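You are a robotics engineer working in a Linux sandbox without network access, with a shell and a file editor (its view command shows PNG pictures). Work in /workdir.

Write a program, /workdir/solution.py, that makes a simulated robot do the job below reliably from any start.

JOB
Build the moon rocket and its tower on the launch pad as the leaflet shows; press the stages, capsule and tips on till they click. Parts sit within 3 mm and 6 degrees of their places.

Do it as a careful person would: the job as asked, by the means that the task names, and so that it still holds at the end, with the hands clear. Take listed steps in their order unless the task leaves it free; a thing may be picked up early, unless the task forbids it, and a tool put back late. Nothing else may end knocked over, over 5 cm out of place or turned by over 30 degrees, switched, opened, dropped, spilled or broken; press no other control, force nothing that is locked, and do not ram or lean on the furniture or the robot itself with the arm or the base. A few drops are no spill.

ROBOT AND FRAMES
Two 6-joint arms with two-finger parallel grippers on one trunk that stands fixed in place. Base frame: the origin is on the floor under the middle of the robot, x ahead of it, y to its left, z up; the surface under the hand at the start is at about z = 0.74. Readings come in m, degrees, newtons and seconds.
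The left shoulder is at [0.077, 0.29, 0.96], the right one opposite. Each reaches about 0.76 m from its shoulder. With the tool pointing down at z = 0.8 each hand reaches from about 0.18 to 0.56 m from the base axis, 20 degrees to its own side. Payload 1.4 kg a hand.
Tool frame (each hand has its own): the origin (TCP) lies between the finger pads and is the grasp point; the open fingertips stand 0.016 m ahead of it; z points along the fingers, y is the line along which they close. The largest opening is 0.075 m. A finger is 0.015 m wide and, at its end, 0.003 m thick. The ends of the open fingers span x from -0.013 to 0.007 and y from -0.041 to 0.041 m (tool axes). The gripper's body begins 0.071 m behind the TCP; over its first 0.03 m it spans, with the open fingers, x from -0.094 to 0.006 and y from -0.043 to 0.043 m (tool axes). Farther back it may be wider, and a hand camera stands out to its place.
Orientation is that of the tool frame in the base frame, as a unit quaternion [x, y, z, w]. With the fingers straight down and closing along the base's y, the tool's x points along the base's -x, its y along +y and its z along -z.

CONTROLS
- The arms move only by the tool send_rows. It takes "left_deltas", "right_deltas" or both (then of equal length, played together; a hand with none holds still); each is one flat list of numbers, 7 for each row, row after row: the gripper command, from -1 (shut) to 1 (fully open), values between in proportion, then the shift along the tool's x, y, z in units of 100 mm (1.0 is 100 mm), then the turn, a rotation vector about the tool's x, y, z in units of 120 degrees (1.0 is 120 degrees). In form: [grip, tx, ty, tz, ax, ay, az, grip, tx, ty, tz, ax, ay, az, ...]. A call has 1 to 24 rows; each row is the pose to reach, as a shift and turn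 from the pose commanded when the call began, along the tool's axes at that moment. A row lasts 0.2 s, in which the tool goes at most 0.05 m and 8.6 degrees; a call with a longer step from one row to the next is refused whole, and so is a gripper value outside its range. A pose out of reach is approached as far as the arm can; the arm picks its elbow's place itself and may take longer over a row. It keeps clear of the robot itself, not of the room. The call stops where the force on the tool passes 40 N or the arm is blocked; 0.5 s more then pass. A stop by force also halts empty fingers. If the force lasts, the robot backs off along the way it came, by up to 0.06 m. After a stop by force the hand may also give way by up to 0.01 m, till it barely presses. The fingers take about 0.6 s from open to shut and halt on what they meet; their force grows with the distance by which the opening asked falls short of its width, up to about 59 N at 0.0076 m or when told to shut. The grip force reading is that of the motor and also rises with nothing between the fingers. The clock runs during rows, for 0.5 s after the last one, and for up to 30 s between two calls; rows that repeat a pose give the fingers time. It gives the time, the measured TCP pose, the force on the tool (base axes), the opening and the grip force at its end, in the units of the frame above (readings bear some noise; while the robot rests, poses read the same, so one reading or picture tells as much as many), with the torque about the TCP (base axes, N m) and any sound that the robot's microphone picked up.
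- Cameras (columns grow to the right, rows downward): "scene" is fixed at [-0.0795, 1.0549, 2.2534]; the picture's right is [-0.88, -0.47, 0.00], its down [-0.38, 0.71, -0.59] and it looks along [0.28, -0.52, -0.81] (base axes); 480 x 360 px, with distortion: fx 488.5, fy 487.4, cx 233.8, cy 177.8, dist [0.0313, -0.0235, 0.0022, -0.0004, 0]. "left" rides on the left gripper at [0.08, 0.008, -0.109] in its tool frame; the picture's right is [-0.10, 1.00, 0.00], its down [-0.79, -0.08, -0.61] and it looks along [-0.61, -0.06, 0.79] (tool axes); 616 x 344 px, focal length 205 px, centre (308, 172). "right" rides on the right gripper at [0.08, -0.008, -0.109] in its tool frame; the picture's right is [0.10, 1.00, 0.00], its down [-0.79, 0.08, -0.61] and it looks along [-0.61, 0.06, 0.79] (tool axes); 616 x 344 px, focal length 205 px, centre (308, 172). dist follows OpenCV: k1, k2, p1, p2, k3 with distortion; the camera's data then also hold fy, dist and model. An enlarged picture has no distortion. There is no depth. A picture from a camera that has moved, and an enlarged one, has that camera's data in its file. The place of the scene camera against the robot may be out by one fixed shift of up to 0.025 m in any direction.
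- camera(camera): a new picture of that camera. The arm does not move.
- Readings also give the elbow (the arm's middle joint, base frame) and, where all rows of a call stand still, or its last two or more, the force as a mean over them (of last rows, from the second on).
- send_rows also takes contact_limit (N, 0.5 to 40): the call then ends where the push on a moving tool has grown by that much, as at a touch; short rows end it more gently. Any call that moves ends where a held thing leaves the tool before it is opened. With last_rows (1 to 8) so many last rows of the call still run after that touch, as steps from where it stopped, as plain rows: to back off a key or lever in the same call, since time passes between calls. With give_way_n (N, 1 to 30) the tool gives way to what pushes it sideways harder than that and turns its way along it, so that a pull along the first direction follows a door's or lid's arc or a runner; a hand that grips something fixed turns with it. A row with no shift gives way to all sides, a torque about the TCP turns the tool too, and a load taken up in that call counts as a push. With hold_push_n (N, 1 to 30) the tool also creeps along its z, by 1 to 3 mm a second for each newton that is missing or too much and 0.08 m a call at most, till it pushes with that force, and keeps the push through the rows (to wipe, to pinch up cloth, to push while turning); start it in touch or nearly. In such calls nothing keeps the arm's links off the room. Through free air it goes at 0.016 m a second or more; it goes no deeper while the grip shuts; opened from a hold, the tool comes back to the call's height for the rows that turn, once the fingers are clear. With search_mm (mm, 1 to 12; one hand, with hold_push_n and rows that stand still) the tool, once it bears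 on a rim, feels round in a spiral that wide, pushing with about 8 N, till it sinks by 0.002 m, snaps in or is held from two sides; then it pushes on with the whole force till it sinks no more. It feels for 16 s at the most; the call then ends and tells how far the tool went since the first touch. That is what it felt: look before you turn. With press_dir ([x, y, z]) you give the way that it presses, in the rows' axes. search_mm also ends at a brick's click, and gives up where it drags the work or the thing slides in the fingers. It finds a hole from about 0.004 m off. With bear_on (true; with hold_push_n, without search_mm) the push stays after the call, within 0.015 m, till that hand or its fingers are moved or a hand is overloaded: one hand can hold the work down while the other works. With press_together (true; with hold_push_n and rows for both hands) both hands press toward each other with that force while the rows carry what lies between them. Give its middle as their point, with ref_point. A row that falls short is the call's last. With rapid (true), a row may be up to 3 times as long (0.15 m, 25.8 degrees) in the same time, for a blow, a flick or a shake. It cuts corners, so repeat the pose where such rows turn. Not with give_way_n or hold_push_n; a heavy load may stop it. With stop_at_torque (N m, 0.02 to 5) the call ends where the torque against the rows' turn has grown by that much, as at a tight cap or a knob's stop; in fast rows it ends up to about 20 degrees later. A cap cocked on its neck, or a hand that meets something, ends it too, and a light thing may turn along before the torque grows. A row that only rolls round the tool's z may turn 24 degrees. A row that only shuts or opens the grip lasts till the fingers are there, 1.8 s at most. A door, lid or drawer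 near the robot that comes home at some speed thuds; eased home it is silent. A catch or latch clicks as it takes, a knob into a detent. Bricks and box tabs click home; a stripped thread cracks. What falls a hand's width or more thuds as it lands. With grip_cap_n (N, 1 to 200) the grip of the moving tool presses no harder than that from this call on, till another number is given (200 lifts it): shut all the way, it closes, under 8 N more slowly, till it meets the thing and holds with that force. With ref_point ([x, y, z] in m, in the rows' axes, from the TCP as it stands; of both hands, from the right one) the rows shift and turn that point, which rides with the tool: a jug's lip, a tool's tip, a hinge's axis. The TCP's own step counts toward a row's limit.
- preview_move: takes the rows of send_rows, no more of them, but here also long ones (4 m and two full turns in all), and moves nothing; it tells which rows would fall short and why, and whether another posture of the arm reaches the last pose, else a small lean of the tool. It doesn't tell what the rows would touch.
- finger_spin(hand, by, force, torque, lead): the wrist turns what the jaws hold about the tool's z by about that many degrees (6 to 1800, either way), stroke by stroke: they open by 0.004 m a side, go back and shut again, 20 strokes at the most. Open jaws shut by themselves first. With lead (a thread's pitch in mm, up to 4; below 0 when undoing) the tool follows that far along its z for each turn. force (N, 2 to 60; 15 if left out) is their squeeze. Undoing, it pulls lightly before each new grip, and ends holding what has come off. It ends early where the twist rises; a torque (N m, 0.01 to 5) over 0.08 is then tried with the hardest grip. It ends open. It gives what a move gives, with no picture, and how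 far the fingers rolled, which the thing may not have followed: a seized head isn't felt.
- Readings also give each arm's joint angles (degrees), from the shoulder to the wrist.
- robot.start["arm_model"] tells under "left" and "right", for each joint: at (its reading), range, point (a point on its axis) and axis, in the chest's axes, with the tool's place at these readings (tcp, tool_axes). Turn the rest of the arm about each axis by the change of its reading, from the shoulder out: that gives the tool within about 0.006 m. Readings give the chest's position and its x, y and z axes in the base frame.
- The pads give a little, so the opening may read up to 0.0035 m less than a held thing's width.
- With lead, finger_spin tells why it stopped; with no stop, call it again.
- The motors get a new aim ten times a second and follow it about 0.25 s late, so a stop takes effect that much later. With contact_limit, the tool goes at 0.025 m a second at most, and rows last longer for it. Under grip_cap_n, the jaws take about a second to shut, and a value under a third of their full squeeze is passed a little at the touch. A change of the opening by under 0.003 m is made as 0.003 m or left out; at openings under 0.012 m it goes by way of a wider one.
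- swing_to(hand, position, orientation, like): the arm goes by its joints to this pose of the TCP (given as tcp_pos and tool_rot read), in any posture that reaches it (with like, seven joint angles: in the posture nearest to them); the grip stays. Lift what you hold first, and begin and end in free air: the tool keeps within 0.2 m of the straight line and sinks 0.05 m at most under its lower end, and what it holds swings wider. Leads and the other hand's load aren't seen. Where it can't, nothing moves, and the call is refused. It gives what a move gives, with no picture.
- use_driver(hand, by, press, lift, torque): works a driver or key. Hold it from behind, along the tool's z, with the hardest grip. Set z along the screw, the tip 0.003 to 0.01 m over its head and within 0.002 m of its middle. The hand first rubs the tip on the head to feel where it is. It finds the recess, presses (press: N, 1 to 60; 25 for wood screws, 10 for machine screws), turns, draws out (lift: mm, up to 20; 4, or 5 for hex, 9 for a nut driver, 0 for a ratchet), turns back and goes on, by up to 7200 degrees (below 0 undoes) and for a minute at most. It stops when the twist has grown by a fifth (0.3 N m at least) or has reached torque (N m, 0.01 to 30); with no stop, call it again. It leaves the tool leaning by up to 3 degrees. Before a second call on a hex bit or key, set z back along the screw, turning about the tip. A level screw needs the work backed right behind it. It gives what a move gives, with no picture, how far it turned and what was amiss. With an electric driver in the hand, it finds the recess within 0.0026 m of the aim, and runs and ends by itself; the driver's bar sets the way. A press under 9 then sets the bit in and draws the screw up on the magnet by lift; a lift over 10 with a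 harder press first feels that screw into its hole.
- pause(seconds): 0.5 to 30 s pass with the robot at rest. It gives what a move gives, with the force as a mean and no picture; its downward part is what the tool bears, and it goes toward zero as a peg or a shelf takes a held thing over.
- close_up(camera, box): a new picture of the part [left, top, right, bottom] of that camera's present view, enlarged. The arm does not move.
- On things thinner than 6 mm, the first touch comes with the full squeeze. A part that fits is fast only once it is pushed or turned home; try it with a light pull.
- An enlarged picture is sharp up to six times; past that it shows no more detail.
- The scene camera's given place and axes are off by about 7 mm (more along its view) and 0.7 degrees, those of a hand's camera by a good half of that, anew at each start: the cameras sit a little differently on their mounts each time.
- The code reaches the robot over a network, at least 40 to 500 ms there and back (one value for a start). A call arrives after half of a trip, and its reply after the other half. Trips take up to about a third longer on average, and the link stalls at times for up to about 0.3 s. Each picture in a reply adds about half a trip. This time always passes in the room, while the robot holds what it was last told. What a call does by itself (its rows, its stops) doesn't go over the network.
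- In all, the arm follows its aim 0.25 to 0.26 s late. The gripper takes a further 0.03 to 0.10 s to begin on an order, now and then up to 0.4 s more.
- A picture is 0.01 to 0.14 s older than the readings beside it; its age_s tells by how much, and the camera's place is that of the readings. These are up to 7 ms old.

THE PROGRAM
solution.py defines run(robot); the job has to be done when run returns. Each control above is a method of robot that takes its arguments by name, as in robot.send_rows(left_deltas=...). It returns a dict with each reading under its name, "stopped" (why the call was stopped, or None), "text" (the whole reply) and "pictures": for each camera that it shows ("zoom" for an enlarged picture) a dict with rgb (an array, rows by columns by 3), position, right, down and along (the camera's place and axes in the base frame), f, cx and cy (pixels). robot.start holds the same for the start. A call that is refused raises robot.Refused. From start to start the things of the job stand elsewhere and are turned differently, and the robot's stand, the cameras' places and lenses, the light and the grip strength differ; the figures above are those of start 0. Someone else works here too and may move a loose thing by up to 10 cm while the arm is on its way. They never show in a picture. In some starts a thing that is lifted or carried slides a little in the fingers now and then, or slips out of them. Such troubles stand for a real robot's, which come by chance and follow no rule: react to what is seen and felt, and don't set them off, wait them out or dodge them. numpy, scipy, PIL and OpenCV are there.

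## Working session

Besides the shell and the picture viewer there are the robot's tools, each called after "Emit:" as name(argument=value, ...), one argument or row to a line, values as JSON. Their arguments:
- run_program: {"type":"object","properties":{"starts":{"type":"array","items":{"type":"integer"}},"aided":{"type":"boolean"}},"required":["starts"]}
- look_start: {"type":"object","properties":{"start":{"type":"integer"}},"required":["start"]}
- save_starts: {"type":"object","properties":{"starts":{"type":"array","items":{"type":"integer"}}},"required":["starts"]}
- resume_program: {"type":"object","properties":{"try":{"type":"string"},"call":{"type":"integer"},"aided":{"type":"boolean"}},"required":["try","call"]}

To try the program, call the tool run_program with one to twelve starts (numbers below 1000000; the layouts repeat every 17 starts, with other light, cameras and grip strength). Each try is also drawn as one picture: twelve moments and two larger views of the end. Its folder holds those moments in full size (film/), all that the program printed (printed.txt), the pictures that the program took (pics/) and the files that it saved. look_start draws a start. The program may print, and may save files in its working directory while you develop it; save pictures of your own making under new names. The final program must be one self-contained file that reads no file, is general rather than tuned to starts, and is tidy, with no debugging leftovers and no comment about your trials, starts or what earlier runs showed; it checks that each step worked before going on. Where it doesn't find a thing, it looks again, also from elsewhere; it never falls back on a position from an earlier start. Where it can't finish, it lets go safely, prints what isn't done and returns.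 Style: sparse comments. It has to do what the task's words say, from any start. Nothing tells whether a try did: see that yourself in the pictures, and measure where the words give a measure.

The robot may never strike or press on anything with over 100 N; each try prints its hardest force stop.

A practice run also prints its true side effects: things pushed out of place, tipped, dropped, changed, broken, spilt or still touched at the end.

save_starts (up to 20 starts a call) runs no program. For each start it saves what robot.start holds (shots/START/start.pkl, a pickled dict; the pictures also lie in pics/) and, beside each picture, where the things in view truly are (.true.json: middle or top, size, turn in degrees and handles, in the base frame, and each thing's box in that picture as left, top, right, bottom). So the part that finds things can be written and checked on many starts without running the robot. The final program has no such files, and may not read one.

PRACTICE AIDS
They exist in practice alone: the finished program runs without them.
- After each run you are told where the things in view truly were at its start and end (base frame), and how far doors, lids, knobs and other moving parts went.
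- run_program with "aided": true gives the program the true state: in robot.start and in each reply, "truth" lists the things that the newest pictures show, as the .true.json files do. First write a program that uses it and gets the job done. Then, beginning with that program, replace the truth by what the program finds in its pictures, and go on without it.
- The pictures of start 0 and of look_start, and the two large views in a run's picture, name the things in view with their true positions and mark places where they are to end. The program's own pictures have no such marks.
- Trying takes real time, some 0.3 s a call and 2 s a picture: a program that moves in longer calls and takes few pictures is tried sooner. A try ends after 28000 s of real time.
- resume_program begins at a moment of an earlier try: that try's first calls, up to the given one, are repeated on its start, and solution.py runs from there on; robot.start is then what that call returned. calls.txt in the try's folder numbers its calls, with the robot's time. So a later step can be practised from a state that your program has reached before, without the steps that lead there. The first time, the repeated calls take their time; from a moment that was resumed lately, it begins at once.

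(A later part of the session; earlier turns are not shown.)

```bash
cd /workdir/dev; cat parts.py room.py; cat t22.py
```

```text
from shapes import *
from functools import lru_cache, reduce
from itertools import product

UPWARD, DOWNWARD, OUTWARD = (0, 1), (0, -1), (1, 0)
PINS = [(x, y) for x in (-36, 36) for y in (-17, 17)]
SOCKET = (78, 50)


def square(x, y, half):
    return [(x - half, y - half), (x + half, y - half), (x + half, y + half), (x - half, y + half)]


def peg(radius, foot, top, chamfer):
    return [(radius, foot), (radius, top - chamfer), (radius - chamfer, top)]


def pad_shape():
    s = Shape().box(-99.4, 99.4, -74.7, 74.7, -15.4, 0).box(-11, 11, -5.1, 5.1, 0, 10.5).circle(28.1, 0, UPWARD)
    for at in PINS:
        s.lathe([(4, 0), (4, 11.4)], at)
    for y in (-66, 66):
        s.line((-99, y, 0), (99, y, 0), EZ)
    return s.prism(square(*SOCKET, 15.85), 2, 0, 13.6).loop(square(*SOCKET, 11.4), 13.6)


def tail_shape():
    def whole(P):
        return (np.abs(P[:, 0]) > 2.3) | (P[:, 2] < 18)
    s = Shape().lathe([(22, 0), (22, 48)], keep=whole).circle(22, 8, OUTWARD).circle(19.9, 48, UPWARD, keep=whole)
    for y in (-1, 1):
        for x in (-2.25, 2.25):
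            s.line((x, y * 21.9, 18), (x, y * 21.9, 48), y * EY).line((x, y * 21.9, 48), (x, y * 19, 48), EZ, step=0.6)
        s.line((-2.25, y * 21.9, 18), (2.25, y * 21.9, 18), y * EY, step=1)
    return s


def fin_shape():
    s = Shape().prism([(-13.1, 0), (26, 0), (26, 22.7), (-1.6, 55), (-13.1, 55)], 0, -2, 2)
    s.lathe([(4, 18), (4, 35)], (0, -22), keep=lambda P: P[:, 1] < -18.6).box(-2, 2, -19, -13, 18, 35, False)
    for x in (-1, 1):
        for z, n in ((18, -EZ), (35, EZ)):
            s.line((2 * x, -18.5, z), (2 * x, -13.1, z), x * EX, n, step=1)
    return s


def booster_shape():
    s = Shape()
    for y in (-17, 17):
        s.lathe([(11, 0), (7.5, 12), (12.5, 12), (12.5, 122), *peg(6, 122, 137, 1.5)], (0, y))
    return s.box(-2.5, 2.5, -5, 5, 30, 40, False).box(-2.5, 2.5, -5, 5, 92, 102, False)


def first_shape():
    s = Shape().lathe([(17.2, 0), (18.8, 1.6), (18.8, 10), (22, 10), (22, 84), *peg(12, 84, 110, 2)])
    return s.circle(22, 30.5, OUTWARD).circle(22, 37, OUTWARD)


def yoke_shape():
    s = Shape().lathe([(22, 0), (22, 14)]).hole(13.8, 14)
    for at in PINS:
        s.lathe([(12.5, 0), (12.5, 4)], at).hole(7.7, 4, at)
        s.solid([(*p, z) for k in (0.5, 0.72) for p in square(*k * np.array(at), 2.5) for z in (0, 4)])
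    return s


def tip_shape():
    return Shape().lathe([(12.5, 0), (12.5, 13), (10.7, 21.2), (7, 29), (1.2, 35)]).circle(7.2, 0, DOWNWARD)


def second_shape():
    s = Shape().lathe([(22, 0), (22, 14), (17.5, 26), (17.5, 46), *peg(8, 46, 55, 1)])
    return s.circle(17.5, 34, OUTWARD).circle(17.5, 38, OUTWARD).circle(13.2, 0, DOWNWARD)


def capsule_shape():
    return Shape().lathe([(17.5, 0), (17.5, 11), (7.5, 27), *peg(3.5, 27, 34, 1)])


def spike_shape():
    return Shape().lathe([(7.5, 0), (7.5, 16), (4, 21), (1, 31)], smooth=30).circle(4.5, 0, DOWNWARD)


def tower_shape():
    return Shape().box(-11, 11, -11, 11, 0, 170)


FIN_STAND = Shape().box(-8.7, -2.9, -7.8, 26, 0, 10.2).box(2.9, 8.7, -7.8, 26, 0, 10.2).done()
MAT_PEGS = reduce(lambda s, at: s.lathe([(4, 0), (4, 9)], at), product((177, 212), (580, 670)), Shape()).done()
TOWER_STAND = Shape().box(-16, 16, -16, 16, 0, 13.5).done()

FINGER_OUTER = [(5.4, 2.9, 16), (6, 7.7, -12.5), (5.9, 25.5, -55)]
FINGER_INNER = [(5.4, 1.2, 16), (-7.6, 1.2, 20.3), (-24.1, 1.2, 0), (-36.7, 1.5, -20), (-59.2, 4.2, -35)]


@lru_cache(8)
def gripper_shape(width):
    """The fingers as their own camera sees them, and the body behind them."""
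    s = Shape().box(-95, 9, -width / MM / 2 - 30, width / MM / 2 + 30, -110, -60, False)
    for side in (-1, 1):
        outer, inner = ((np.array(line) + (0, width / MM / 2, 0)) * (1, side, 1) for line in (FINGER_OUTER, FINGER_INNER))
        for line in (outer, inner):
            for a, b in zip(line, line[1:]):
                s.line(a, b, EX, step=1.5 if a[2] > -5 else 3)
        face = np.c_[np.full(3, 6), np.full(3, side * width / MM / 2), outer[:, 2]]
        s.solid([*outer[:2], *face[:2], *inner[:3], (-30, side * width / MM / 2, -12)])
        s.solid([*outer[1:], *face[1:], *inner[2:], (-90, side * width / MM / 2, -62), outer[2] - (0, 0, 12)])
    return s.done()
from parts import *

MAT_SIZE = np.array([0.32, 0.8])
MAT = Shape().box(0, 320, 0, 800, -8, 0).done()
CARD = Shape().box(0, 1, -210, 210, 0, 297).done()
LEAFLET = Shape().prism([(0, -6), (272, 138), (272, 156), (0, 260)], 1, -214, 214, False).done()
WALL = Shape().box(0, 1200, -100, 0, -100, 800, False).done()
NONE, GROUND, GREY, DARK, RED, GOLD = range(6)


def lattice(low, high, step, z=0.0):
    x, y = np.meshgrid(np.arange(low[0], high[0], step), np.arange(low[1], high[1], step), indexing='ij')
    return np.stack([x, y, np.full(x.shape, z)], -1)


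def clear_of_fingers(view):
    image = np.ones((view.h, view.w), np.uint8)
    for shape, T, _ in view.near:
        view.paint(image, shape, T, 0, max(3, int(view.f / 100)))
    return image


def cloth_mask(view, rim=0):
    red, blue = np.moveaxis(chroma(view.rgb) - view.cast, -1, 0)
    mask = cv2.morphologyEx(np.uint8((blue - red > 0.55) & (blue > 0.15)), cv2.MORPH_OPEN, np.ones((7, 7)))
    if mask.any():
        cv2.fillConvexPoly(mask, cv2.convexHull(cv2.findNonZero(cv2.dilate(mask, np.ones((2 * rim + 1,) * 2)))), 1)
    return mask


def mat_corner(views):
    """The mat's near right corner, to the nearest grid line."""
    P = lattice((0.1, -0.6), (0.9, 0.8), 0.005, MAT_Z)
    votes = sum(v.sample((2 * green_mask(v.rgb) - 1) * clear_of_fingers(v), P) for v in views)
    total = cv2.integral(np.tanh(votes / 2))
    i, j = np.rint(MAT_SIZE / 0.005).astype(int)
    boxes = total[i:, j:] - total[:-i, j:] - total[i:, :-j] + total[:-i, :-j]
    corner = P[np.unravel_index(np.argmax(boxes), boxes.shape)]
    fit = fit_pose(MAT, shift(*corner), views, (0.01, 0.01) + (1e-5,) * 4, 0.012)
    return np.round(fit.T[:2, 3], 2)


class Room:
    """The mat, the table under it and the leaflet behind it."""

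    def __init__(self, corner):
        self.low, self.high = corner, corner + MAT_SIZE
        self.table = corner - (0.06, 0.29), self.high + (0.3, 0.2)
        self.leaflet = []
        self.fixtures = [(MAT_PEGS, shift(*corner, MAT_Z)), (WALL, shift(0, corner[1] - 0.325, TABLE_Z))]

    def inset(self, P, box=None):
        low, high = box or (self.low, self.high)
        return np.minimum(*(np.minimum(P[..., k] - low[k], high[k] - P[..., k]) for k in (0, 1)))

    def floor(self, P, margin=0.0):
        return np.where(self.inset(P) > -margin, MAT_Z, TABLE_Z)

    def labels(self, view, known=()):
        """For each pixel: bare ground, the colour of what hides it, or nothing to go by."""
        small = view.on_plane(np.moveaxis(np.mgrid[1.5:view.h:4, 1.5:view.w:4][::-1], 0, -1), MAT_Z)
        mat, table = (cv2.resize(self.inset(small, box).clip(-1, 1), (view.w, view.h)) for box in (None, self.table))
        free = clear_of_fingers(view) * (table > 0)
        for shape, T in (*self.leaflet, *known):
            view.paint(free, shape, T, 0, 2)
        light = cv2.GaussianBlur(view.rgb, (0, 0), 1.2).max(2)
        red, blue = np.moveaxis(chroma(view.rgb) - view.cast * (light[..., None] < 245), -1, 0)
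        free[cloth_mask(view, 7) > 0] = 0
        green = (red < -0.19) & (mat > -0.006)
        wood = blue[(free > 0) & (mat < -0.01)]
        pale = min(np.percentile(wood, 60), -0.2) if len(wood) > 2000 else -0.36
        wood = (blue < np.where(light < 245, 0.6 * pale - 0.025, -0.1)) & (red > -0.06) & (mat < 0.006)
        levels = [np.percentile(light[m], 60) if m.sum() > 1000 else usual for m, usual in ((green & (free > 0), 110), (wood & (free > 0), 190))]
        dark = light < np.where(mat > 0, 0.5 * levels[0], 0.42 * levels[1])
        out = np.select([(red > 0.5) & (light > 35), (blue < -0.68) & (light > 35), dark, green | wood], [RED, GOLD, DARK, GROUND], GREY)
        return (out * free).astype(np.uint8)

    def find_leaflet(self, views):
        """It stands where no picture shows the table; it leans back from the front edge of that patch."""
        P = lattice((self.high[0] - 0.03, self.low[1] - 0.15), self.high + (0.22, 0), 0.004, TABLE_Z)
        seen = np.array([v.sample(self.labels(v), P) for v in views])
        covered = (seen > GROUND).sum(0) > 3 * (seen == GROUND).sum(0)
        covered = cv2.morphologyEx(covered.astype(np.uint8), cv2.MORPH_CLOSE, np.ones((3, 3)))
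        count, parts, stats, _ = cv2.connectedComponentsWithStats(cv2.morphologyEx(covered, cv2.MORPH_OPEN, np.ones((5, 25))))
        if count < 2:
            return
        patch = parts == 1 + np.argmax(stats[1:, cv2.CC_STAT_AREA])
        columns = np.nonzero(patch.any(0))[0]
        x, y = P[patch.argmax(0)[columns], columns, :2].T
        slope, base = theilslopes(x, y, method='joint')[:2]
        y = y[np.abs(x - base - slope * y) < 0.012]
        middle = (y.min() + y.max()) / 2
        lean = shift(z=0.007) @ turn(1, rad(29))
        T = shift(base + slope * middle - 0.009, middle, TABLE_Z) @ turn(2, -np.arctan(slope)) @ lean
        self.leaflet = [(LEAFLET, fit_pose(CARD, T, views, (0.006, 0.02, 1e-5, 1e-5, 1e-5, 0.03), 0.02).T @ inv(lean))]

    def find_cloth(self, views):
        P = lattice((self.low[0], self.high[1]), self.high + 0.3, 0.01, TABLE_Z + 0.015)
        seen = np.array([v.sample((1 + cloth_mask(v)) * clear_of_fingers(v), P) for v in views])
        patch = P[(seen == 2).sum(0) > 0.4 * (seen > 0).sum(0) + 0.5, :2] / MM
        if len(patch) > 20:
            pile = Shape().solid([(*p + rim, z) for p in patch for rim in square(0, 0, 10) for z in (0, 40)])
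            self.fixtures.append((pile.done(), shift(z=TABLE_Z)))


def colour_cast(views):
    """How far the camera shows the mat off its usual colour."""
    return np.median(np.vstack([chroma(v.rgb)[green_mask(v.rgb)][::20] for v in views]), 0) - (-0.31, -0.16)
import devrun
from devrun import *
import glob
def load(d):
    fs=sorted(glob.glob(d+'/pics/*_zoom.json'),key=lambda f:int(os.path.basename(f).split('_')[0]))[:48]; out=[]
    for f in fs:
        j=json.load(open(f)); j['rgb']=cv2.imread(f[:-4]+'png')[:,:,::-1]; out.append(View(j,np.eye(4),np.zeros(2)))
    return out[:24],out[24:]
if __name__=='__main__':
  for d in sys.argv[1:]:
    for h,vs in zip(('left','right'),load(d)):
        sh=gripper_shape(0.075); T0=inv(MOUNT[h]); res=[]
        for y,x in [(0,0)]+list(product((-0.008,-0.004,0,0.004,0.008),(-0.005,0,0.005))):
            f=fit_pose(sh,T0@shift(x,y),vs[:12],(0.004,)*3+(0.012,)*3,0.009 if not res else 0.004); res.append((f.score,f.count,mm(gap(np.eye(4),inv(T0)@f.T))))
        b=max(res,key=lambda r:r[0]); print(d[-11:],h[0],'%.2f'%res[0][0],res[0][2],'| %.2f'%b[0],b[2],'second %.2f'%max([r[0] for r in res if norm(r[2][:3]-b[2][:3])>2]+[0]),flush=True)
```

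```bash
cd /workdir/dev; cat find.py; sed -n 1,230p shapes.py | sed -n 120,230p
```

```text
from room import *

LEVELS = np.array([3, 12, 24, 42, 75, 115]) * MM
CELL = 0.003
AGREES = {GREY: np.float32([0, -0.8, 1, 0.7, 0.2, 0.2]), DARK: np.float32([0, -0.7, 0.8, 1, 0.2, 0.2]),
          RED: np.float32([0, -1, 0.2, 0.2, 1, 0.3]), GOLD: np.float32([0, -1, 0.1, 0.1, 0.1, 1])}


class Kind:
    """A sort of part. fold: how many turns about its axis look alike (0: all); tilts: how it can rest."""

    def __init__(self, name, shape, colour, fold, tilts):
        self.name, self.shape, self.colour, self.fold = name, shape.done(), colour, fold
        shape.colour, self.need = colour, 0.28 + 0.3 * np.exp(-shape.radius / 0.03)
        self.rests = []
        for tilt in tilts:
            T = turn(1, rad(tilt)) @ shift(*-shape.middle)
            self.rests.append(shift(z=-apply(T, shape.points)[:, 2].min()) @ T)
        P = lattice((-shape.radius - 0.01,) * 2, (shape.radius + 0.01,) * 2, 0.002)
        P = np.concatenate([P.reshape(-1, 3) + EZ * z for z in LEVELS])
        rng = np.random.default_rng(0)
        self.patterns = []
        for rest in self.rests:
            d = shape.distance(apply(inv(rest), P))
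            column = d.reshape(len(LEVELS), -1)
            above = np.minimum.accumulate(column[::-1])[::-1].ravel()
            self.patterns.append([rng.permutation(P[m])[:70] for m in (d < -0.0005, (above > 0.003) & (d < 0.007))])
        P = rng.uniform(shape.low, shape.high, (4000, 3))
        self.core = P[shape.distance(P) < -0.001][:200]
        P, skin = np.vstack([shape.points, shape.edges[:, :3], self.core]), []
        apart = norm(P - shape.middle, axis=1)
        for _ in range(70):
            skin.append(P[np.argmax(apart)])
            apart = np.minimum(apart, norm(P - skin[-1], axis=1))
        self.skin = np.array(skin)

    def resting(self, T, room):
        """The pose, laid flat on the floor unless the part is near the mat's edge."""
        middle = apply(T, self.shape.middle)
        inset = room.inset(apply(T, self.shape.points))
        rest = min(self.rests, key=lambda rest: abs(np.arccos(rest[2, 2]) - np.arccos(T[2, 2].clip(-1, 1))))
        raised = apply(T, self.shape.points)[:, 2].min() > MAT_Z + 0.008
        if raised or inset.min() < 0 < inset.max() or abs(np.arccos(rest[2, 2]) - np.arccos(T[2, 2].clip(-1, 1))) > rad(7):
            return shift(z=max(0, np.max(room.floor(apply(T, self.skin), -0.003) - apply(T, self.skin)[:, 2]))) @ T
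        along = T[:2, 0 if rest[2, 2] > 0.99 else 2]
        flat = shift(*middle[:2], room.floor(middle)) @ turn(2, np.arctan2(along[1], along[0])) @ rest
        return flat if rest[2, 2] > 0.99 or not self.fold or abs(T[2, 1]) < 0.12 else T

    def yaws(self, rest):
        upright = rest[2, 2] > 0.99
        span = 2 * np.pi / (self.fold if upright and self.fold else 1)
        step = min(0.35, 0.007 / self.shape.radius)
        return np.zeros(1) if upright and not self.fold else np.linspace(0, span, int(span / step) + 1, endpoint=False)


PAD = Kind('launch pad', pad_shape(), GREY, 1, [0])
TOWER = Kind('launch tower', tower_shape(), RED, 4, [0, 90])
BOOSTER = Kind('booster pair', booster_shape(), GREY, 2, [0, 90])
FIRST = Kind('first stage', first_shape(), GREY, 0, [0, 90])
YOKE = Kind('yoke', yoke_shape(), GREY, 2, [0])
SECOND = Kind('second stage', second_shape(), GREY, 0, [0, 98, 112])
TAIL = Kind('tail unit', tail_shape(), DARK, 2, [0, 90])
FIN = Kind('fin', fin_shape(), RED, 1, [0])
CAPSULE = Kind('capsule', capsule_shape(), GOLD, 0, [0, 122])
TIP = Kind('booster tip', tip_shape(), RED, 0, [0, 101])
SPIKE = Kind('spike', spike_shape(), DARK, 0, [0, 90])
STANDS = {FIN: FIN_STAND, TOWER: TOWER_STAND}
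KIT = [PAD, TOWER, BOOSTER, BOOSTER, FIRST, YOKE, SECOND, TAIL, FIN, FIN, CAPSULE, TIP, TIP, TIP, TIP, SPIKE]


def views_of(P, views, count=4):
    """The pictures that show most of the points largest, from so many camera places."""
    ranked = []
    for v in views:
        seen = v.sample(np.ones((v.h, v.w), bool), P)
        for shape, T, _ in v.near if seen.any() else ():
            seen &= ~shape.hides(apply(inv(T), P), apply(inv(T), v.T[:3, 3]))
        ranked.append((seen.mean() * v.f / norm(P.mean(0) - v.T[:3, 3]), seen, v))
    ranked.sort(key=lambda r: -r[0])
    shown, out = {}, []
    for size, seen, v in ranked:
        place = tuple(np.round(v.T[:3, 3], 3))
        if size > 0.2 * ranked[0][0] and (seen & ~shown.get(place, np.False_)).mean() > 0.2 and (place in shown or len(shown) < count):
            shown[place] = seen | shown.get(place, False)
            out.append(v)
    return out


class EdgeMap:
    """Edge strength by direction round a point, at about a millimetre a pixel."""

    def __init__(self, view, point, radius):
        self.view, self.centre, self.half = view, view.project(point), int(radius / MM * 1.2) + 4
        self.zoom = view.f * MM / max(0.03, (point - view.T[:3, 3]) @ view.T[:3, 2])
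        M = np.c_[np.eye(2) * self.zoom, self.centre - self.half * self.zoom]
        image = cv2.warpAffine(view.blurred(max(1, 1.2 * self.zoom)), M, (2 * self.half + 1,) * 2,
                               flags=cv2.INTER_LINEAR | cv2.WARP_INVERSE_MAP, borderMode=cv2.BORDER_REPLICATE)
        grad = np.stack(np.gradient(np.log(image + 18), axis=(0, 1))[::-1], -1)
        grad = grad * 2 - 1.2 * grad.mean(2, keepdims=True)
        z = ((grad[..., 0] + 1j * grad[..., 1]) ** 2).mean(2)
        power = np.abs(z) / (np.abs(z) + 0.05 ** 2)
        self.maps = []
        for k in range(8):
            m = cv2.dilate(np.float32(power * np.maximum(0, np.cos(np.angle(z) - k * np.pi / 4)) ** 2), np.ones((2, 2)))
            self.maps.append(cv2.GaussianBlur(m, (0, 0), 0.8) - 0.6 * cv2.blur(m, (15, 15)))
        self.maps = np.array(self.maps)

    def match(self, shape, T, steps, others):
        """Summed edge strength under the outline for each shift of the pose, and the number of points."""
        P, D = visible_outline(shape, T, self.view, others, 50)
        W, middle = apply(T, P), apply(T, shape.middle)
        uv = self.view.project(W)
        along = self.view.project(W + 1e-4 * D @ T[:3, :3].T) - uv
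        k = np.rint(np.arctan2(along[:, 0], -along[:, 1]) / (np.pi / 8)).astype(int) % 8
        at = (uv - self.centre + (self.view.project(middle + steps) - self.view.project(middle))[:, None]) / self.zoom
        u, v = np.moveaxis(np.rint(at + self.half).astype(int).clip(0, 2 * self.half), -1, 0)
        return self.maps[k, v, u].sum(1), len(P)


def slide(shape, poses, views, steps, others=()):
    """Each pose at the shift that lays it best on the edges, best first."""
    middles = np.array([apply(T, shape.middle) for T in poses])
    radius = shape.radius + norm(steps, axis=1).max() + norm(middles - middles.mean(0), axis=1).max()
    maps, out = [EdgeMap(v, middles.mean(0), radius) for v in views], []
    for T in poses:
        sums, counts = zip(*[m.match(shape, T, steps, others) for m in maps])
        score = sum(sums) / (sum(counts) + 20)
        out.append((score.max(), shift(*steps[np.argmax(score)]) @ T))
    return [T for _, T in sorted(out, key=lambda o: -o[0])]


def overlap(kind, T, others):
    return max([(shape.distance(apply(inv(To) @ T, kind.core)) < -0.001).mean() for shape, To in others] + [0])


class Search:
    """Finds parts in a patch of the table: colours voted into cells propose poses, and edges settle them."""

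    def __init__(self, room, views, low, high, known=(), level=None):
        self.room, self.views, self.known, self.level = room, views, list(known), level
        self.ground = lattice(np.maximum(low, room.table[0]), np.minimum(high, room.high + (0.13, 0.2)), CELL)
        self.ground[..., 2] = level or room.floor(self.ground)

    def screens(self):
        return [(shape, T, -0.0012) for shape, T in self.known]

    def label(self, view):
        """Up on the pad or the rocket, their own grey counts as the ground."""
        if not self.level:
            return self.room.labels(view, self.known)
        labels = self.room.labels(view, [(shape, T) for shape, T in self.known if shape.colour != GREY])
        light, grey = view.blurred(2).max(2), labels == GREY
        usual = view.sample(light * grey, self.ground)
        labels[grey & (np.abs(light / np.median(np.r_[usual[usual > 0], 150]) - 1) < 0.15)] = GROUND
        return labels

    def vote(self):
        self.labels = {id(v): self.label(v) for v in self.views}
        self.votes = np.zeros((6, len(LEVELS)) + self.ground.shape[:2], np.float32)
        cells = np.ones(self.ground.shape[:2], bool)
        for level, z in enumerate(LEVELS):
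            seen = np.array([v.sample(self.labels[id(v)], self.ground[cells] + EZ * z) for v in self.views])
            self.votes[:, level, cells] = [(seen == label).sum(0) for label in range(6)]
            if level == 0:
                cells = cv2.dilate(np.uint8(self.votes[2:, 0].sum(0) > self.votes[GROUND, 0]), np.ones((9, 9))) > 0
                self.votes[GROUND, 1:, ~cells] = 1

    def proposals(self, kind, count):
        seen, ground = self.votes[1:].sum(0), self.votes[GROUND] + 0.3 * self.votes[DARK]
        inside = (np.tensordot(AGREES[kind.colour], self.votes, 1) + 0.1) / (seen + 0.6)
        outside = (np.minimum(seen, 1.5 * ground) + 0.3) / (seen + 0.6)
        likely = cv2.dilate(np.uint8(inside[:2].max(0) > 0.35), np.ones((11, 11) if kind.shape.holes else (3, 3))) > 0
        for shape, T in self.known:
            near = likely & (norm(self.ground - apply(T, shape.middle), axis=-1) < shape.radius + 0.02)
            likely[near] = shape.distance(apply(inv(T), self.ground[near] + EZ * 0.01)) > 0.004
        rim = int(kind.shape.radius / CELL) + 6
        maps = [np.pad(m, ((0, 0), (rim, rim), (rim, rim)), constant_values=c) for m, c in ((inside, 0), (outside, 0.6))]
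        i, j = np.nonzero(likely)
        flat, found = np.ravel_multi_index((0 * i, i + rim, j + rim), maps[0].shape), []
        for rest, pattern in zip(kind.rests, kind.patterns):
            for yaw in kind.yaws(rest):
                cells, score = np.arange(len(flat)), 0
                for values, P, weight in zip(maps, pattern, (1, 0.8)):
                    u, v = np.rint(apply(turn(2, yaw), P)[:, :2] / CELL).astype(int).T
                    steps = (np.searchsorted(LEVELS, P[:, 2]) * values.shape[1] + u) * values.shape[2] + v
                    mean = values.ravel()[flat[cells, None] + steps].mean(1)
                    cells, score = cells[mean > 0.1], (score + weight * mean)[mean > 0.1]
                found += [(score[k], self.ground[i[cells[k]], j[cells[k]]], yaw, rest) for k in np.argsort(-score)[:150]]
        found.sort(key=lambda f: -f[0])
        places, alive, spots = np.array([f[1] for f in found]), np.ones(len(found), bool), []
        while alive.any() and len(spots) < count:
            apart = norm(places - places[np.argmax(alive)], axis=1)
            poses = {}
            for _, at, yaw, rest in (found[k] for k in np.nonzero(apart < 0.008 + 0.3 * kind.shape.radius)[0]):
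                poses.setdefault((id(rest), yaw), (at, yaw, rest))
            alive &= apart > 0.01 + 0.3 * kind.shape.radius
            spots.append([shift(*at) @ turn(2, yaw) @ rest for k, (at, yaw, rest) in enumerate(poses.values()) if k < 20 or yaw == 0])
        return spots

    def judge(self, kind, T, views):
        fit = fit_pose(kind.shape, T, views, (0.004, 0.004, 0.003, 0.12, 0.12, 0.2), 0.005, self.screens(), 200)
        seen = np.concatenate([v.sample(self.labels[id(v)], apply(fit.T, kind.core)) for v in views])
        colour = AGREES[kind.colour][seen].clip(0).sum() / max((seen != NONE).sum(), 30)
        middle, lowest = apply(fit.T, kind.shape.middle), apply(fit.T, kind.shape.points)[:, 2].min()
        sound = (self.level or TABLE_Z) - 0.005 < lowest < (self.level or self.room.floor(middle, 0.03)) + 0.006
        sound &= overlap(kind, fit.T, self.known) < 0.1
        fit.margin = fit.score * min(1, colour / 0.55) * min(1, fit.count / 60) * sound - kind.need
        return fit

    def astride(self, kind, T):
        """The pose on the other level and tipped over the mat's edge, where that is near."""
        middle = apply(T, kind.shape.middle)
        if abs(self.room.inset(middle)) > 0.8 * kind.shape.radius or kind is PAD or self.level:
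            return []
        out = unit([self.room.inset(middle - 1e-4 * e) - self.room.inset(middle) for e in np.eye(3)])
        foot = np.r_[middle[:2], self.room.floor(middle)]
        tipped = [pose(rotv(np.cross(EZ, out) * k * 0.004 / kind.shape.radius), (*foot[:2], TABLE_Z + 0.005)) for k in (1.5, 3)]
        return [P @ shift(*-foot) @ T for P in (*tipped, shift(*foot[:2], MAT_Z + TABLE_Z - foot[2]))]

    def settle(self, kind, poses):
        views = views_of(apply(poses[0], kind.core[:60]), self.views)
        if not views:
            return None
        steps = lattice((-0.009,) * 2, (0.01,) * 2, 0.0015).reshape(-1, 3)
        poses = slide(kind.shape, poses, views, steps, self.screens())
        poses = poses[:3] + list({round(T[2, 2], 2): T for T in poses[:2:-1]}.values())
        poses = slide(kind.shape, poses + [P for T in poses for P in self.astride(kind, T)], views, steps, self.screens())
        best = max((self.judge(kind, T, views) for T in poses[:3]), key=lambda f: f.margin)
        return max(best, self.judge(kind, best.T, views), key=lambda f: f.margin)

    def find(self, kinds):
        """Poses for as many of the kinds as can be found; the surest are taken first."""
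        missing, found = list(kinds), []
        for sure, enough, count in ((0.2, 0.2, 2), (0.2, 0.15, 5), (0.15, 0, 10)):
            if missing:
                self.vote()
            for kind in dict.fromkeys(missing):
                fits = []
                for poses in self.proposals(kind, count + 2 * (missing.count(kind) - 1)):
                    if kind in missing and overlap(kind, poses[0], self.known) < 0.3:
                        fits += filter(None, [self.settle(kind, poses)])
                        self.accept(kind, fits, sure, missing, found)
                self.accept(kind, fits, enough, missing, found)
        return found

    def accept(self, kind, fits, margin, missing, found):
        for fit in sorted(fits, key=lambda f: -f.margin):
            if kind in missing and fit.margin > margin and overlap(kind, fit.T, self.known) < 0.1:
                missing.remove(kind)
                found.append((kind, fit))
                self.known.append((kind.shape, fit.T))
                for a in np.arctan2(eye[1] - y, eye[0] - x) + np.array([-1, 1]) * np.arccos(c):
                    A, B = (np.array([x + r * np.cos(a), y + r * np.sin(a), z]) for r, z in ((r0, z0), (r1, z1)))
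                    P.append(A + (B - A) * (np.arange(k)[:, None] + 0.5) / k)
                    D.append(np.tile(unit(B - A), (k, 1)))
        return np.vstack(P), np.vstack(D)


class Group:
    """Shapes that move as one; their poses are given in the group's frame."""

    def __init__(self, members, middle):
        self.members, self.middle = members, middle

    def outline(self, eye):
        lines = [(T, *shape.outline(apply(inv(T), eye))) for shape, T in self.members]
        return np.vstack([apply(T, P) for T, P, _ in lines]), np.vstack([D @ T[:3, :3].T for T, _, D in lines])

    def hides(self, P, eye):
        return np.any([shape.hides(apply(inv(T), P), apply(inv(T), eye)) for shape, T in self.members], 0)


def visible_outline(shape, T, view, others=(), most=400):
    eye = view.T[:3, 3]
    P, D = shape.outline(apply(inv(T), eye))
    W = apply(T, P)
    uv = view.project(W)
    keep = np.nonzero((uv > 3).all(1) & (uv < (view.w - 4, view.h - 4)).all(1) & ((W - eye) @ view.T[:3, 2] > 0.02))[0]
    keep = keep[np.linspace(0, len(keep) - 1, min(len(keep), 2 * most)).astype(int)]
    keep = keep[~shape.hides(P[keep], apply(inv(T), eye))]
    for other, To, *slack in (*others, *view.near):
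        keep = keep[~other.hides(apply(inv(To), W[keep]), apply(inv(To), eye), *slack)]
    keep = keep[np.linspace(0, len(keep) - 1, min(len(keep), most)).astype(int)]
    return P[keep], D[keep]


def edge_profiles(view, uv, n, reach):
    """Edge strength along each normal, within reach pixels either way; also the step between samples."""
    step = max(1.0, reach / 7)
    image = view.blurred(step)
    k = np.arange(-int(np.ceil(reach / step)) - 2, int(np.ceil(reach / step)) + 3) * step
    at = (uv[:, None] + n[:, None] * k[:, None]).astype(np.float32)
    side = (n[:, None, ::-1] * (1, -1) * 1.3 * step).astype(np.float32)
    v = sum(cv2.remap(image, at + s * side, None, cv2.INTER_LINEAR, borderMode=cv2.BORDER_REPLICATE) for s in (-1, 0, 1)) / 3
    level = cv2.blur(v, (7, 1), borderType=cv2.BORDER_REPLICATE)[:, 1:-1] + 18
    g = (v[:, 2:] - v[:, :-2]) / level
    mean = g.mean(2)
    return np.sqrt(mean ** 2 + 3 * ((g - mean[..., None]) ** 2).sum(2)), k[1:-1], step


def find_edges(view, uv, n, reach):
    """Offsets and strengths of the three best edges on each normal."""
    g, k, step = edge_profiles(view, uv, n, reach)
    a, b, c = g[:, :-2], g[:, 1:-1], g[:, 2:]
    peak = np.where((b >= a) & (b > c), b, 0)
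    offset = k[1:-1] + step * 0.5 * (a - c) / np.minimum(a - 2 * b + c, -1e-6)
    best = np.argsort(-peak, axis=1)[:, :3]
    peak, offset = np.take_along_axis(peak, best, 1), np.take_along_axis(offset, best, 1)
    power = peak ** 2 / (peak ** 2 + 0.07 ** 2) * np.sqrt(peak / (peak.max(1, keepdims=True) + 1e-6))
    return np.where(peak > 0, offset, 0), power


def edge_rows(shape, T, view, P, D):
    W = apply(T, P)
    uv = view.project(W)
    tangent = view.project(W + 1e-4 * D @ T[:3, :3].T) - uv
    n = unit(tangent)[:, ::-1] * (1, -1)
    Pc = apply(inv(view.T), W)
    g = np.c_[n, -(n * Pc[:, :2]).sum(1) / Pc[:, 2]] * (view.f / Pc[:, 2:]) @ view.T[:3, :3].T
    seen = np.clip(norm(tangent, axis=1) / 1e-4 * Pc[:, 2] / view.f, 0, 1)
    return uv, n, np.c_[g, np.cross(W - apply(T, shape.middle), g)], seen


class Fit:
    def __init__(self, T, score, count, cov):
        self.T, self.score, self.count, self.cov = T, score, count, cov


def fit_pose(shape, T, views, spread=(0.01,) * 3 + (0.2,) * 3, reach=0.005, others=(), most=300, axes=None, fine=2.5):
    """Moves the shape till its outline lies on the pictures' edges. spread: how far the first guess may be out."""
    T0, centre = T, shape.middle
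    A = np.kron(np.eye(2), np.eye(3) if axes is None else axes)
    prior = A @ np.diag(np.asarray(spread, float) ** -2) @ A.T
    scale = [v.f / norm(apply(T, centre) - v.T[:3, 3]) for v in views]
    steps = max(1, int(np.ceil(np.log(max(reach * max(scale) / fine, 1.01)) / np.log(1.7))))
    H, hit, count = prior, 0.0, 0.0
    for it in range(steps + 2):
        if it in (0, 2, steps):
            samples = [visible_outline(shape, T, v, others, most if it >= steps else most // 2) for v in views]
        J, offset, power, width, seen = [], [], [], [], []
        for v, (P, D), s in zip(views, samples, scale):
            if len(P) > 5:
                px = max(fine, reach * s / 1.7 ** it) if it < steps else fine
                uv, n, rows, w = edge_rows(shape, T, v, P, D)
                o, p = find_edges(v, uv, n, px)
                J.append(rows), offset.append(o), power.append(p), width.append(np.full(len(P), px)), seen.append(w)
        if not J:
            return Fit(T0, 0.0, 0, np.linalg.inv(prior))
        J, offset, power, width, seen = map(np.concatenate, (J, offset, power, width, seen))
        back = gap(T @ shift(*centre), T0 @ shift(*centre))
        x = np.zeros(6)
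        for narrow in (0.6, 0.4, 0.28, 0.22):
            sigma = width * narrow
            like = power * np.exp(-0.5 * ((offset - (J @ x)[:, None]) / sigma[:, None]) ** 2)
            total = like.sum(1)
            w = seen * total / (total + 0.15) / (sigma ** 2 + 0.5) / 6
            H = prior + (J.T * w) @ J
            x = np.linalg.solve(H, prior @ back + J.T @ (w * (like * offset).sum(1) / (total + 1e-9)))
        T = moved(T @ shift(*centre), x) @ shift(*-centre)
        hit = (power * np.exp(-0.5 * ((offset - (J @ x)[:, None]) / 0.8) ** 2)).max(1) @ seen
        count = seen.sum()
    return Fit(T, hit / max(count, 1), count, np.linalg.inv(H))
```

```bash
cd /workdir/runs; ls | tail -8; grep -n -B12 -A3 crash 026_start35/trace.txt | cut -c1-200 | head -60; grep -n -B6 -A3 crash 026_start39/trace.txt | cut -c1-200 | head -30; grep -n -B6 -A3 crash 026_start46/trace.txt | cut -c1-200 | head -30; grep -l crash */trace.txt
```

```text
025_start28
025_start4
026_start34
026_start35
026_start37
026_start39
026_start46
026_start47
587- 635 PLAN t1029 cpu86 booster tip [435.8 185.6 892.7] left cost 1.3 w14 tilt -15->-15 visit H[-5.7  0.  45.9]
588- 635 press_home
589- 636   go left [-17.  17.  82.  63.   0.  -8.]
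590- 638   cal n38 [ 0. -0. -0. -0.  0. -0.]
591- 639   fit measure booster tip sc 0.83 n 35 d [ 1.3  0.6 -0.1  0.5 -0.  -0. ] sd [0.6 0.2 0.7] true [ 0.9 -0.3  0.9] y-174.0 t0
592- 640   line err [-0.3 -1.1 -0.5 -0.1  0.1 -0.1] F [-0.4  0.   0.5] w 21.8
593- 642   fit measure booster tip sc 0.84 n 38 d [ 0.1 -0.3 -0.  -0.   0.2  0. ] sd [0.6 0.2 0.6] true [ 0.8 -0.   0.9] y-174.0 t0
594- 643   line err [-0.   0.7 -1.7  0.3  0.4 -0.1] F [-0.1 -0.9  0.3] w 21.8
595- 644   line err [-0.1 -0.7  0.2 -0.3 -0.1 -0.2] F [ 1.1 -0.9 -0.6] w 21.8
596- 644   settle err [-0.1 -0.7  0.2 -0.3 -0.1 -0.2] F [ 1.1 -0.9 -0.6] w 21.8
597- 645   grip 14.0 -> 14.0 f 0.1
598- 646   line err [ 2.7 -0.7  5.3 -0.1 -1.1  0.2] F [ 0.1 -1.2  4.3] w 14.1
599: 647    !! None ['heard: crash']
600- 647   push err [ -5.7   2.1 -12.4   0.8   2.    0. ] F [0.3 0.2 0.7] w 13.7 [-0. -0. -6.]
601- 648   push err [-2.4  1.1 -9.6  0.6  1.3  0.1] F [-0.5  0.3 -1.1] w 13.7 [0. 0. 2.]
602- 649   grip 22.0 -> 21.7 f 0.1
836- 864   fit measure second stage sc 0.80 n 202 d [-2.8 -0.2 -0.1  0.1 -0.  -1.1] sd [0.1 0.5 0.1] true [-7.9 -0.6  0.1] y144.0 t98
837- 865   line err [-1.   0.3 -0.1 -0.1  0.4  0.2] F [-0.4  0.8  1.6] w 54.9
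838- 867   fit measure second stage sc 0.77 n 192 d [-0.2 -0.   0.   0.1 -0.   0. ] sd [0.1 0.3 0.1] true [-7.7 -0.6  0.1] y144.0 t98
839- 868   line err [-0.8  0.1 -0.2  0.1  0.1  0. ] F [ 0.1  1.2 -0.1] w 54.9
840- 869   line err [-0.1 -0.1  0.5  0.   0.   0. ] F [0.1 0.4 0.4] w 54.9
841- 869   settle err [-0.1 -0.1  0.5  0.   0.   0. ] F [0.1 0.4 0.4] w 54.9
842: 870    !! stopped in row 2 (left hand): the held thing left the tool; the commanded pose is now the measured one ['heard: crash', 'stopped in row 2 (left hand): the held thing left the tool; the 
843- 871   grip 0.0 -> 9.9 f 29.0
844- 872   grip 55.0 -> 54.6 f 0.0
845- 872 SETBACK the fingers closed beside the second stage
636- 710   fit measure capsule sc 0.60 n 125 d [ 1.   0.6 -0.5  0.1 -0.5 -1. ] sd [0.5 0.1 0.3] true [ 0.5 -0.6  0.5] y55.0 t0
637- 711   line err [-0.2 -0.6 -0.4 -0.1 -0.2  0.1] F [-2.1  0.9  0.5] w 26.2
638- 713   fit measure capsule sc 0.59 n 121 d [-0.6 -0.1 -0.1  0.2  0.3  0. ] sd [0.4 0.1 0.2] true [ 1.1 -0.5  0.6] y55.0 t0
639- 714   line err [-0.7 -1.4  0.  -0.  -0.2 -0.1] F [-2.9  1.5 -0.3] w 26.2
640- 715   line err [0.8 0.5 0.8 0.1 0.1 0.1] F [-1.8  0.   0.4] w 26.2
641- 715   settle err [0.8 0.5 0.8 0.1 0.1 0.1] F [-1.8  0.   0.4] w 26.2
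642: 716    !! None ['heard: crash']
643- 716   grip 0.0 -> 0.0 f 3.3
644- 717   grip 27.0 -> 26.9 f 0.1
645- 717 SETBACK the fingers closed beside the capsule
026_start35/trace.txt
026_start39/trace.txt
026_start46/trace.txt
```

```bash
cd /workdir/runs; ls 026_start35 | head -20; sed -n 644,650p 026_start35/calls.txt | cut -c1-700; echo; sed -n 869,872p 026_start39/calls.txt | cut -c1-500; sed -n 560,587p 026_start35/trace.txt | cut -c1-180; sed -n 602,612p 026_start35/trace.txt | cut -c1-180
```

```text
calls.txt
ck
film
film.png
log.pkl
ov
pics
printed.txt
solution.py
trace.txt
644 1042.7 s send_rows
645 1044.2 s send_rows
646 1046.7 s send_rows
647 1048.7 s send_rows
648 1050.0 s send_rows
649 1051.6 s send_rows
650 1053.7 s send_rows

869 1459.7 s send_rows
870 1461.8 s send_rows
871 1463.1 s pause
872 1464.7 s send_rows
 610   line err [ 1.6  0.3 -1.4 -0.  -0.3  0. ] F [ 1.1 -1.4 -1.2] w 23.9
 611   line err [ 0.1  0.3 -2.   0.1 -0.3  0. ] F [ 1.2 -1.6 -0.8] w 23.9
 613   fit check_hold booster tip sc 0.77 n 29 d [ 0.2 -0.1 -0.  -0.1 -0.  -0.1] sd [0.2 1.3 0.2] true [ 1.9  1.5 -0.4] y-4.0 t100
 613 seat
 615   go left [  9.  30.  94.  65.  52. -80.]
 617   fit check_hold booster tip sc 0.83 n 28 d [ 0.   0.1  0.2 -0.  -0.2 -0. ] sd [0.1 0.4 1.2] true [ 2.9 -0.6  0.1] y-175.0 t1
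 618   cal n37 [ 0. -0.  0.  0. -0.  0.]
 618   fit sight_pad group sc 0.61 n 212 d [-1.1  0.4  0.1  0.2  0.4  0.3] sd [0.3 0.5 0.7] 
 618   settle err [-0.1 -0.7 -1.1  0.4 -0.7 -0.6] F [-0.2 -0.1  0.5] w 23.9
 619   line err [ 0.3  0.5 -2.4  0.2  0.5  0.3] F [-0.9 -0.4  0.5] w 23.9
 621   fit check_hold booster tip sc 0.84 n 28 d [ 0.   0.1  0.1 -0.  -0.2 -0. ] sd [0.1 0.4 1.2] true [ 2.2 -0.8  0.4] y-174.0 t0
 621   fit sight_host booster pair sc 0.76 n 37 d [-0.9  0.2  0.   0.1  0.1  0.1] sd [0.2 0.5 0.4] true [ 2.9 -0.3 -1. ] y-90.0 t0
 622   line err [ 0.4  0.2  0.4  0.2 -0.  -0.1] F [ 0.2 -0.6 -0.2] w 23.9
 623   line err [ 0.1  0.   0.1 -0.   0.1  0. ] F [ 0.4 -0.3  0.4] w 23.9
 624   line err [-0.8  0.4  1.4 -0.  -0.1  0.1] F [ 0.3 -0.9  2. ] w 23.9
 624 LOWER booster tip True [-0.7  0.4 -0.1 -0.  -0.1  0.1]
 625   push err [-0.1 -0.2 -2.1 -0.1 -0.3  0.2] F [0.  0.7 5.6] w 23.9 [-0. -0. -5.]
 626   push err [ 0.4  0.2 -3.6  0.2 -0.4  0.3] F [ 0.1  0.8 11.7] w 23.9 [ -0.  -0. -11.]
 627   push err [ 0.4  0.4 -5.3  0.2  0.2  0.2] F [ 0.1 -0.2 13.7] w 23.9 [ -0.  -0. -15.]
 628   push err [ 0.5  0.6 -5.8  0.3  0.1  0.2] F [ 0.  -1.3 16.6] w 23.9 [ -0.  -0. -18.]
 629   push err [ 0.5  0.8 -6.7  0.5 -0.   0.1] F [ 1.1  0.5 20.1] w 23.9 [ -0.  -0. -21.]
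 630   push err [ 0.6  1.  -8.5  0.6  0.   0. ] F [ 1.2  0.8 21.2] w 23.8 [ -0.  -0. -24.]
 631   push err [ 0.1 -1.9  0.3 -1.8  0.4  0.3] F [-1.4 -0.9  0. ] w 23.8 [0. 0. 2.]
 632   grip 29.8 -> 29.8 f 0.1
 633   line err [ 0.4  0.4  0.3 -0.3 -0.   0.2] F [ 0.2 -0.2  0.4] w 29.8
 635   fit confirm booster tip sc 0.77 n 31 d [-0.5 -0.8  0.2 -0.3  0.  -0. ] sd [0.1 0.7 1. ] true [2.2 0.4 0.8] y-174.0 t0
 635 SETBACK the booster tip is not home yet
 635 PLAN t1029 cpu86 booster tip [435.8 185.6 892.7] left cost 1.3 w14 tilt -15->-15 visit H[-5.7  0.  45.9]
 649   grip 22.0 -> 21.7 f 0.1
 650   line err [-0.7 -0.2 -0.3 -0.  -0.1  0. ] F [ 0.9  0.4 -1.1] w 21.7
 650 SETBACK the booster tip has not clicked
 650 PLAN t1054 cpu87 booster tip [437.1 186.1 892.6] left cost 2.5 w14 tilt -22->-22 visit H[-5.1  0.  45.3]
 650 press_home
 651   go left [-21.  12.  90.  58. -13. -39.]
 653   cal n39 [ 0. -0. -0. -0.  0. -0.]
 654   fit measure booster tip sc 0.22 n 40 d [-0.7 -0.9 -0.   0.1  0.1  0. ] sd [0.9 0.2 0.8] true [-31.6   0.9  -0.1] y-69.0 t0
 654 SETBACK the booster tip is not where it was
 654 seek
 655   go left [-35.  26.  80.  77. -12.  63.]
```

```bash
cd /workdir/runs; for d in 025_* 026_*; do echo -n "$d: "; grep -h "grip 0.0" $d/trace.txt | awk '{printf "%s/%s ", $5,$7}' | cut -c1-420; echo; done
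```

```text
025_start11: 43.0/31.0 3.2/33.0 3.2/32.4 3.2/31.6 24.2/30.9 24.2/30.9 43.0/29.6 23.0/30.1 43.0/30.2 23.7/30.2 23.7/30.5 23.7/30.5 23.7/29.3 

025_start2: 43.2/27.9 3.1/31.0 3.4/30.8 3.1/30.8 24.1/29.5 58.1/29.7 42.8/28.5 23.1/28.2 42.8/28.5 41.8/28.6 23.8/27.2 23.8/27.0 24.1/28.4 24.1/28.3 23.8/28.6 23.8/28.1 33.7/28.8 34.0/29.9 14.3/31.9 21.4/28.2 

025_start26: 43.3/29.1 3.1/31.2 3.1/31.0 58.1/30.3 58.1/30.3 43.3/30.1 42.9/29.2 43.3/28.6 42.9/28.1 23.8/28.2 23.8/28.2 23.8/29.3 24.2/28.4 23.8/29.3 23.8/29.1 24.2/29.3 23.8/28.2 23.8/29.7 23.8/30.1 33.9/28.5 

025_start27: 43.1/29.7 3.4/31.4 3.4/32.0 24.1/29.3 24.1/29.8 43.0/28.8 43.0/29.6 43.0/31.1 41.9/29.9 23.8/28.3 23.6/29.5 23.9/30.2 23.9/29.2 23.8/28.7 23.8/29.9 24.0/28.8 34.2/28.2 33.7/28.8 33.8/28.6 14.0/29.5 14.0/28.6 21.5/30.1 21.4/29.3 

025_start28: 42.9/31.1 3.3/32.8 3.3/32.7 3.3/33.3 24.1/31.1 24.1/31.3 42.9/29.8 22.9/30.9 42.9/30.2 24.1/30.6 23.7/30.4 24.1/31.0 24.1/30.8 24.1/29.7 24.1/30.5 23.7/30.4 23.7/29.6 34.0/30.8 34.0/30.6 33.7/30.9 14.1/29.0 14.1/29.7 14.1/30.0 21.5/30.4 21.5/30.5 

025_start4: 43.1/34.1 3.2/35.4 3.2/35.1 24.2/27.6 58.1/27.9 43.0/28.3 43.1/33.7 41.9/27.5 23.9/33.5 24.5/27.8 23.8/28.6 

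026_start34: 43.2/27.3 3.4/31.0 3.1/36.2 58.0/28.3 24.2/28.5 22.9/29.3 42.9/28.4 23.7/28.4 23.9/28.5 23.7/27.7 23.9/29.0 23.9/29.9 23.7/29.1 24.2/28.8 23.9/27.9 34.1/29.7 33.8/29.0 34.1/28.9 13.8/28.6 13.8/32.3 21.3/27.9 21.3/27.5 

026_start35: 43.1/28.7 3.2/35.9 3.2/35.9 3.2/35.6 24.1/29.2 23.9/28.6 23.0/28.0 23.0/28.5 41.9/28.5 21.8/29.2 23.7/28.2 23.7/28.2 0.0/11.8 23.7/27.2 23.9/28.1 23.9/28.6 24.2/27.1 23.9/27.2 23.9/27.6 23.8/28.0 23.7/28.7 23.8/28.1 

026_start37: 43.2/28.4 3.4/32.1 3.4/32.0 24.0/29.7 24.2/29.2 23.0/28.8 43.2/29.5 23.8/29.2 24.0/29.0 24.0/29.6 23.8/29.6 23.8/28.5 24.0/30.1 24.2/28.2 24.0/29.4 43.0/29.6 34.6/29.7 33.8/29.4 14.2/28.4 21.6/29.2 21.4/29.0 

026_start39: 43.2/31.6 3.3/35.2 3.3/34.2 3.3/34.8 58.2/28.4 58.2/27.8 42.9/27.3 43.5/33.3 42.9/27.7 23.7/32.4 24.0/28.3 24.3/28.2 24.0/33.2 24.0/27.8 24.3/32.9 23.7/33.3 24.0/33.3 24.0/32.2 36.3/27.9 9.9/29.0 

026_start46: 43.5/28.3 3.2/30.9 3.2/30.9 58.2/30.0 24.2/29.6 43.0/28.0 43.0/28.3 42.8/29.2 41.9/29.0 23.9/28.1 23.9/27.7 23.9/28.1 23.9/27.9 23.7/29.1 23.7/28.7 23.9/29.1 23.9/27.8 43.0/28.7 34.0/27.3 0.0/3.3 

026_start47: 42.8/29.5 3.3/31.0 3.3/30.4 3.3/30.9 3.3/30.4 3.3/30.7 3.3/31.3 0.0/44.8 
```

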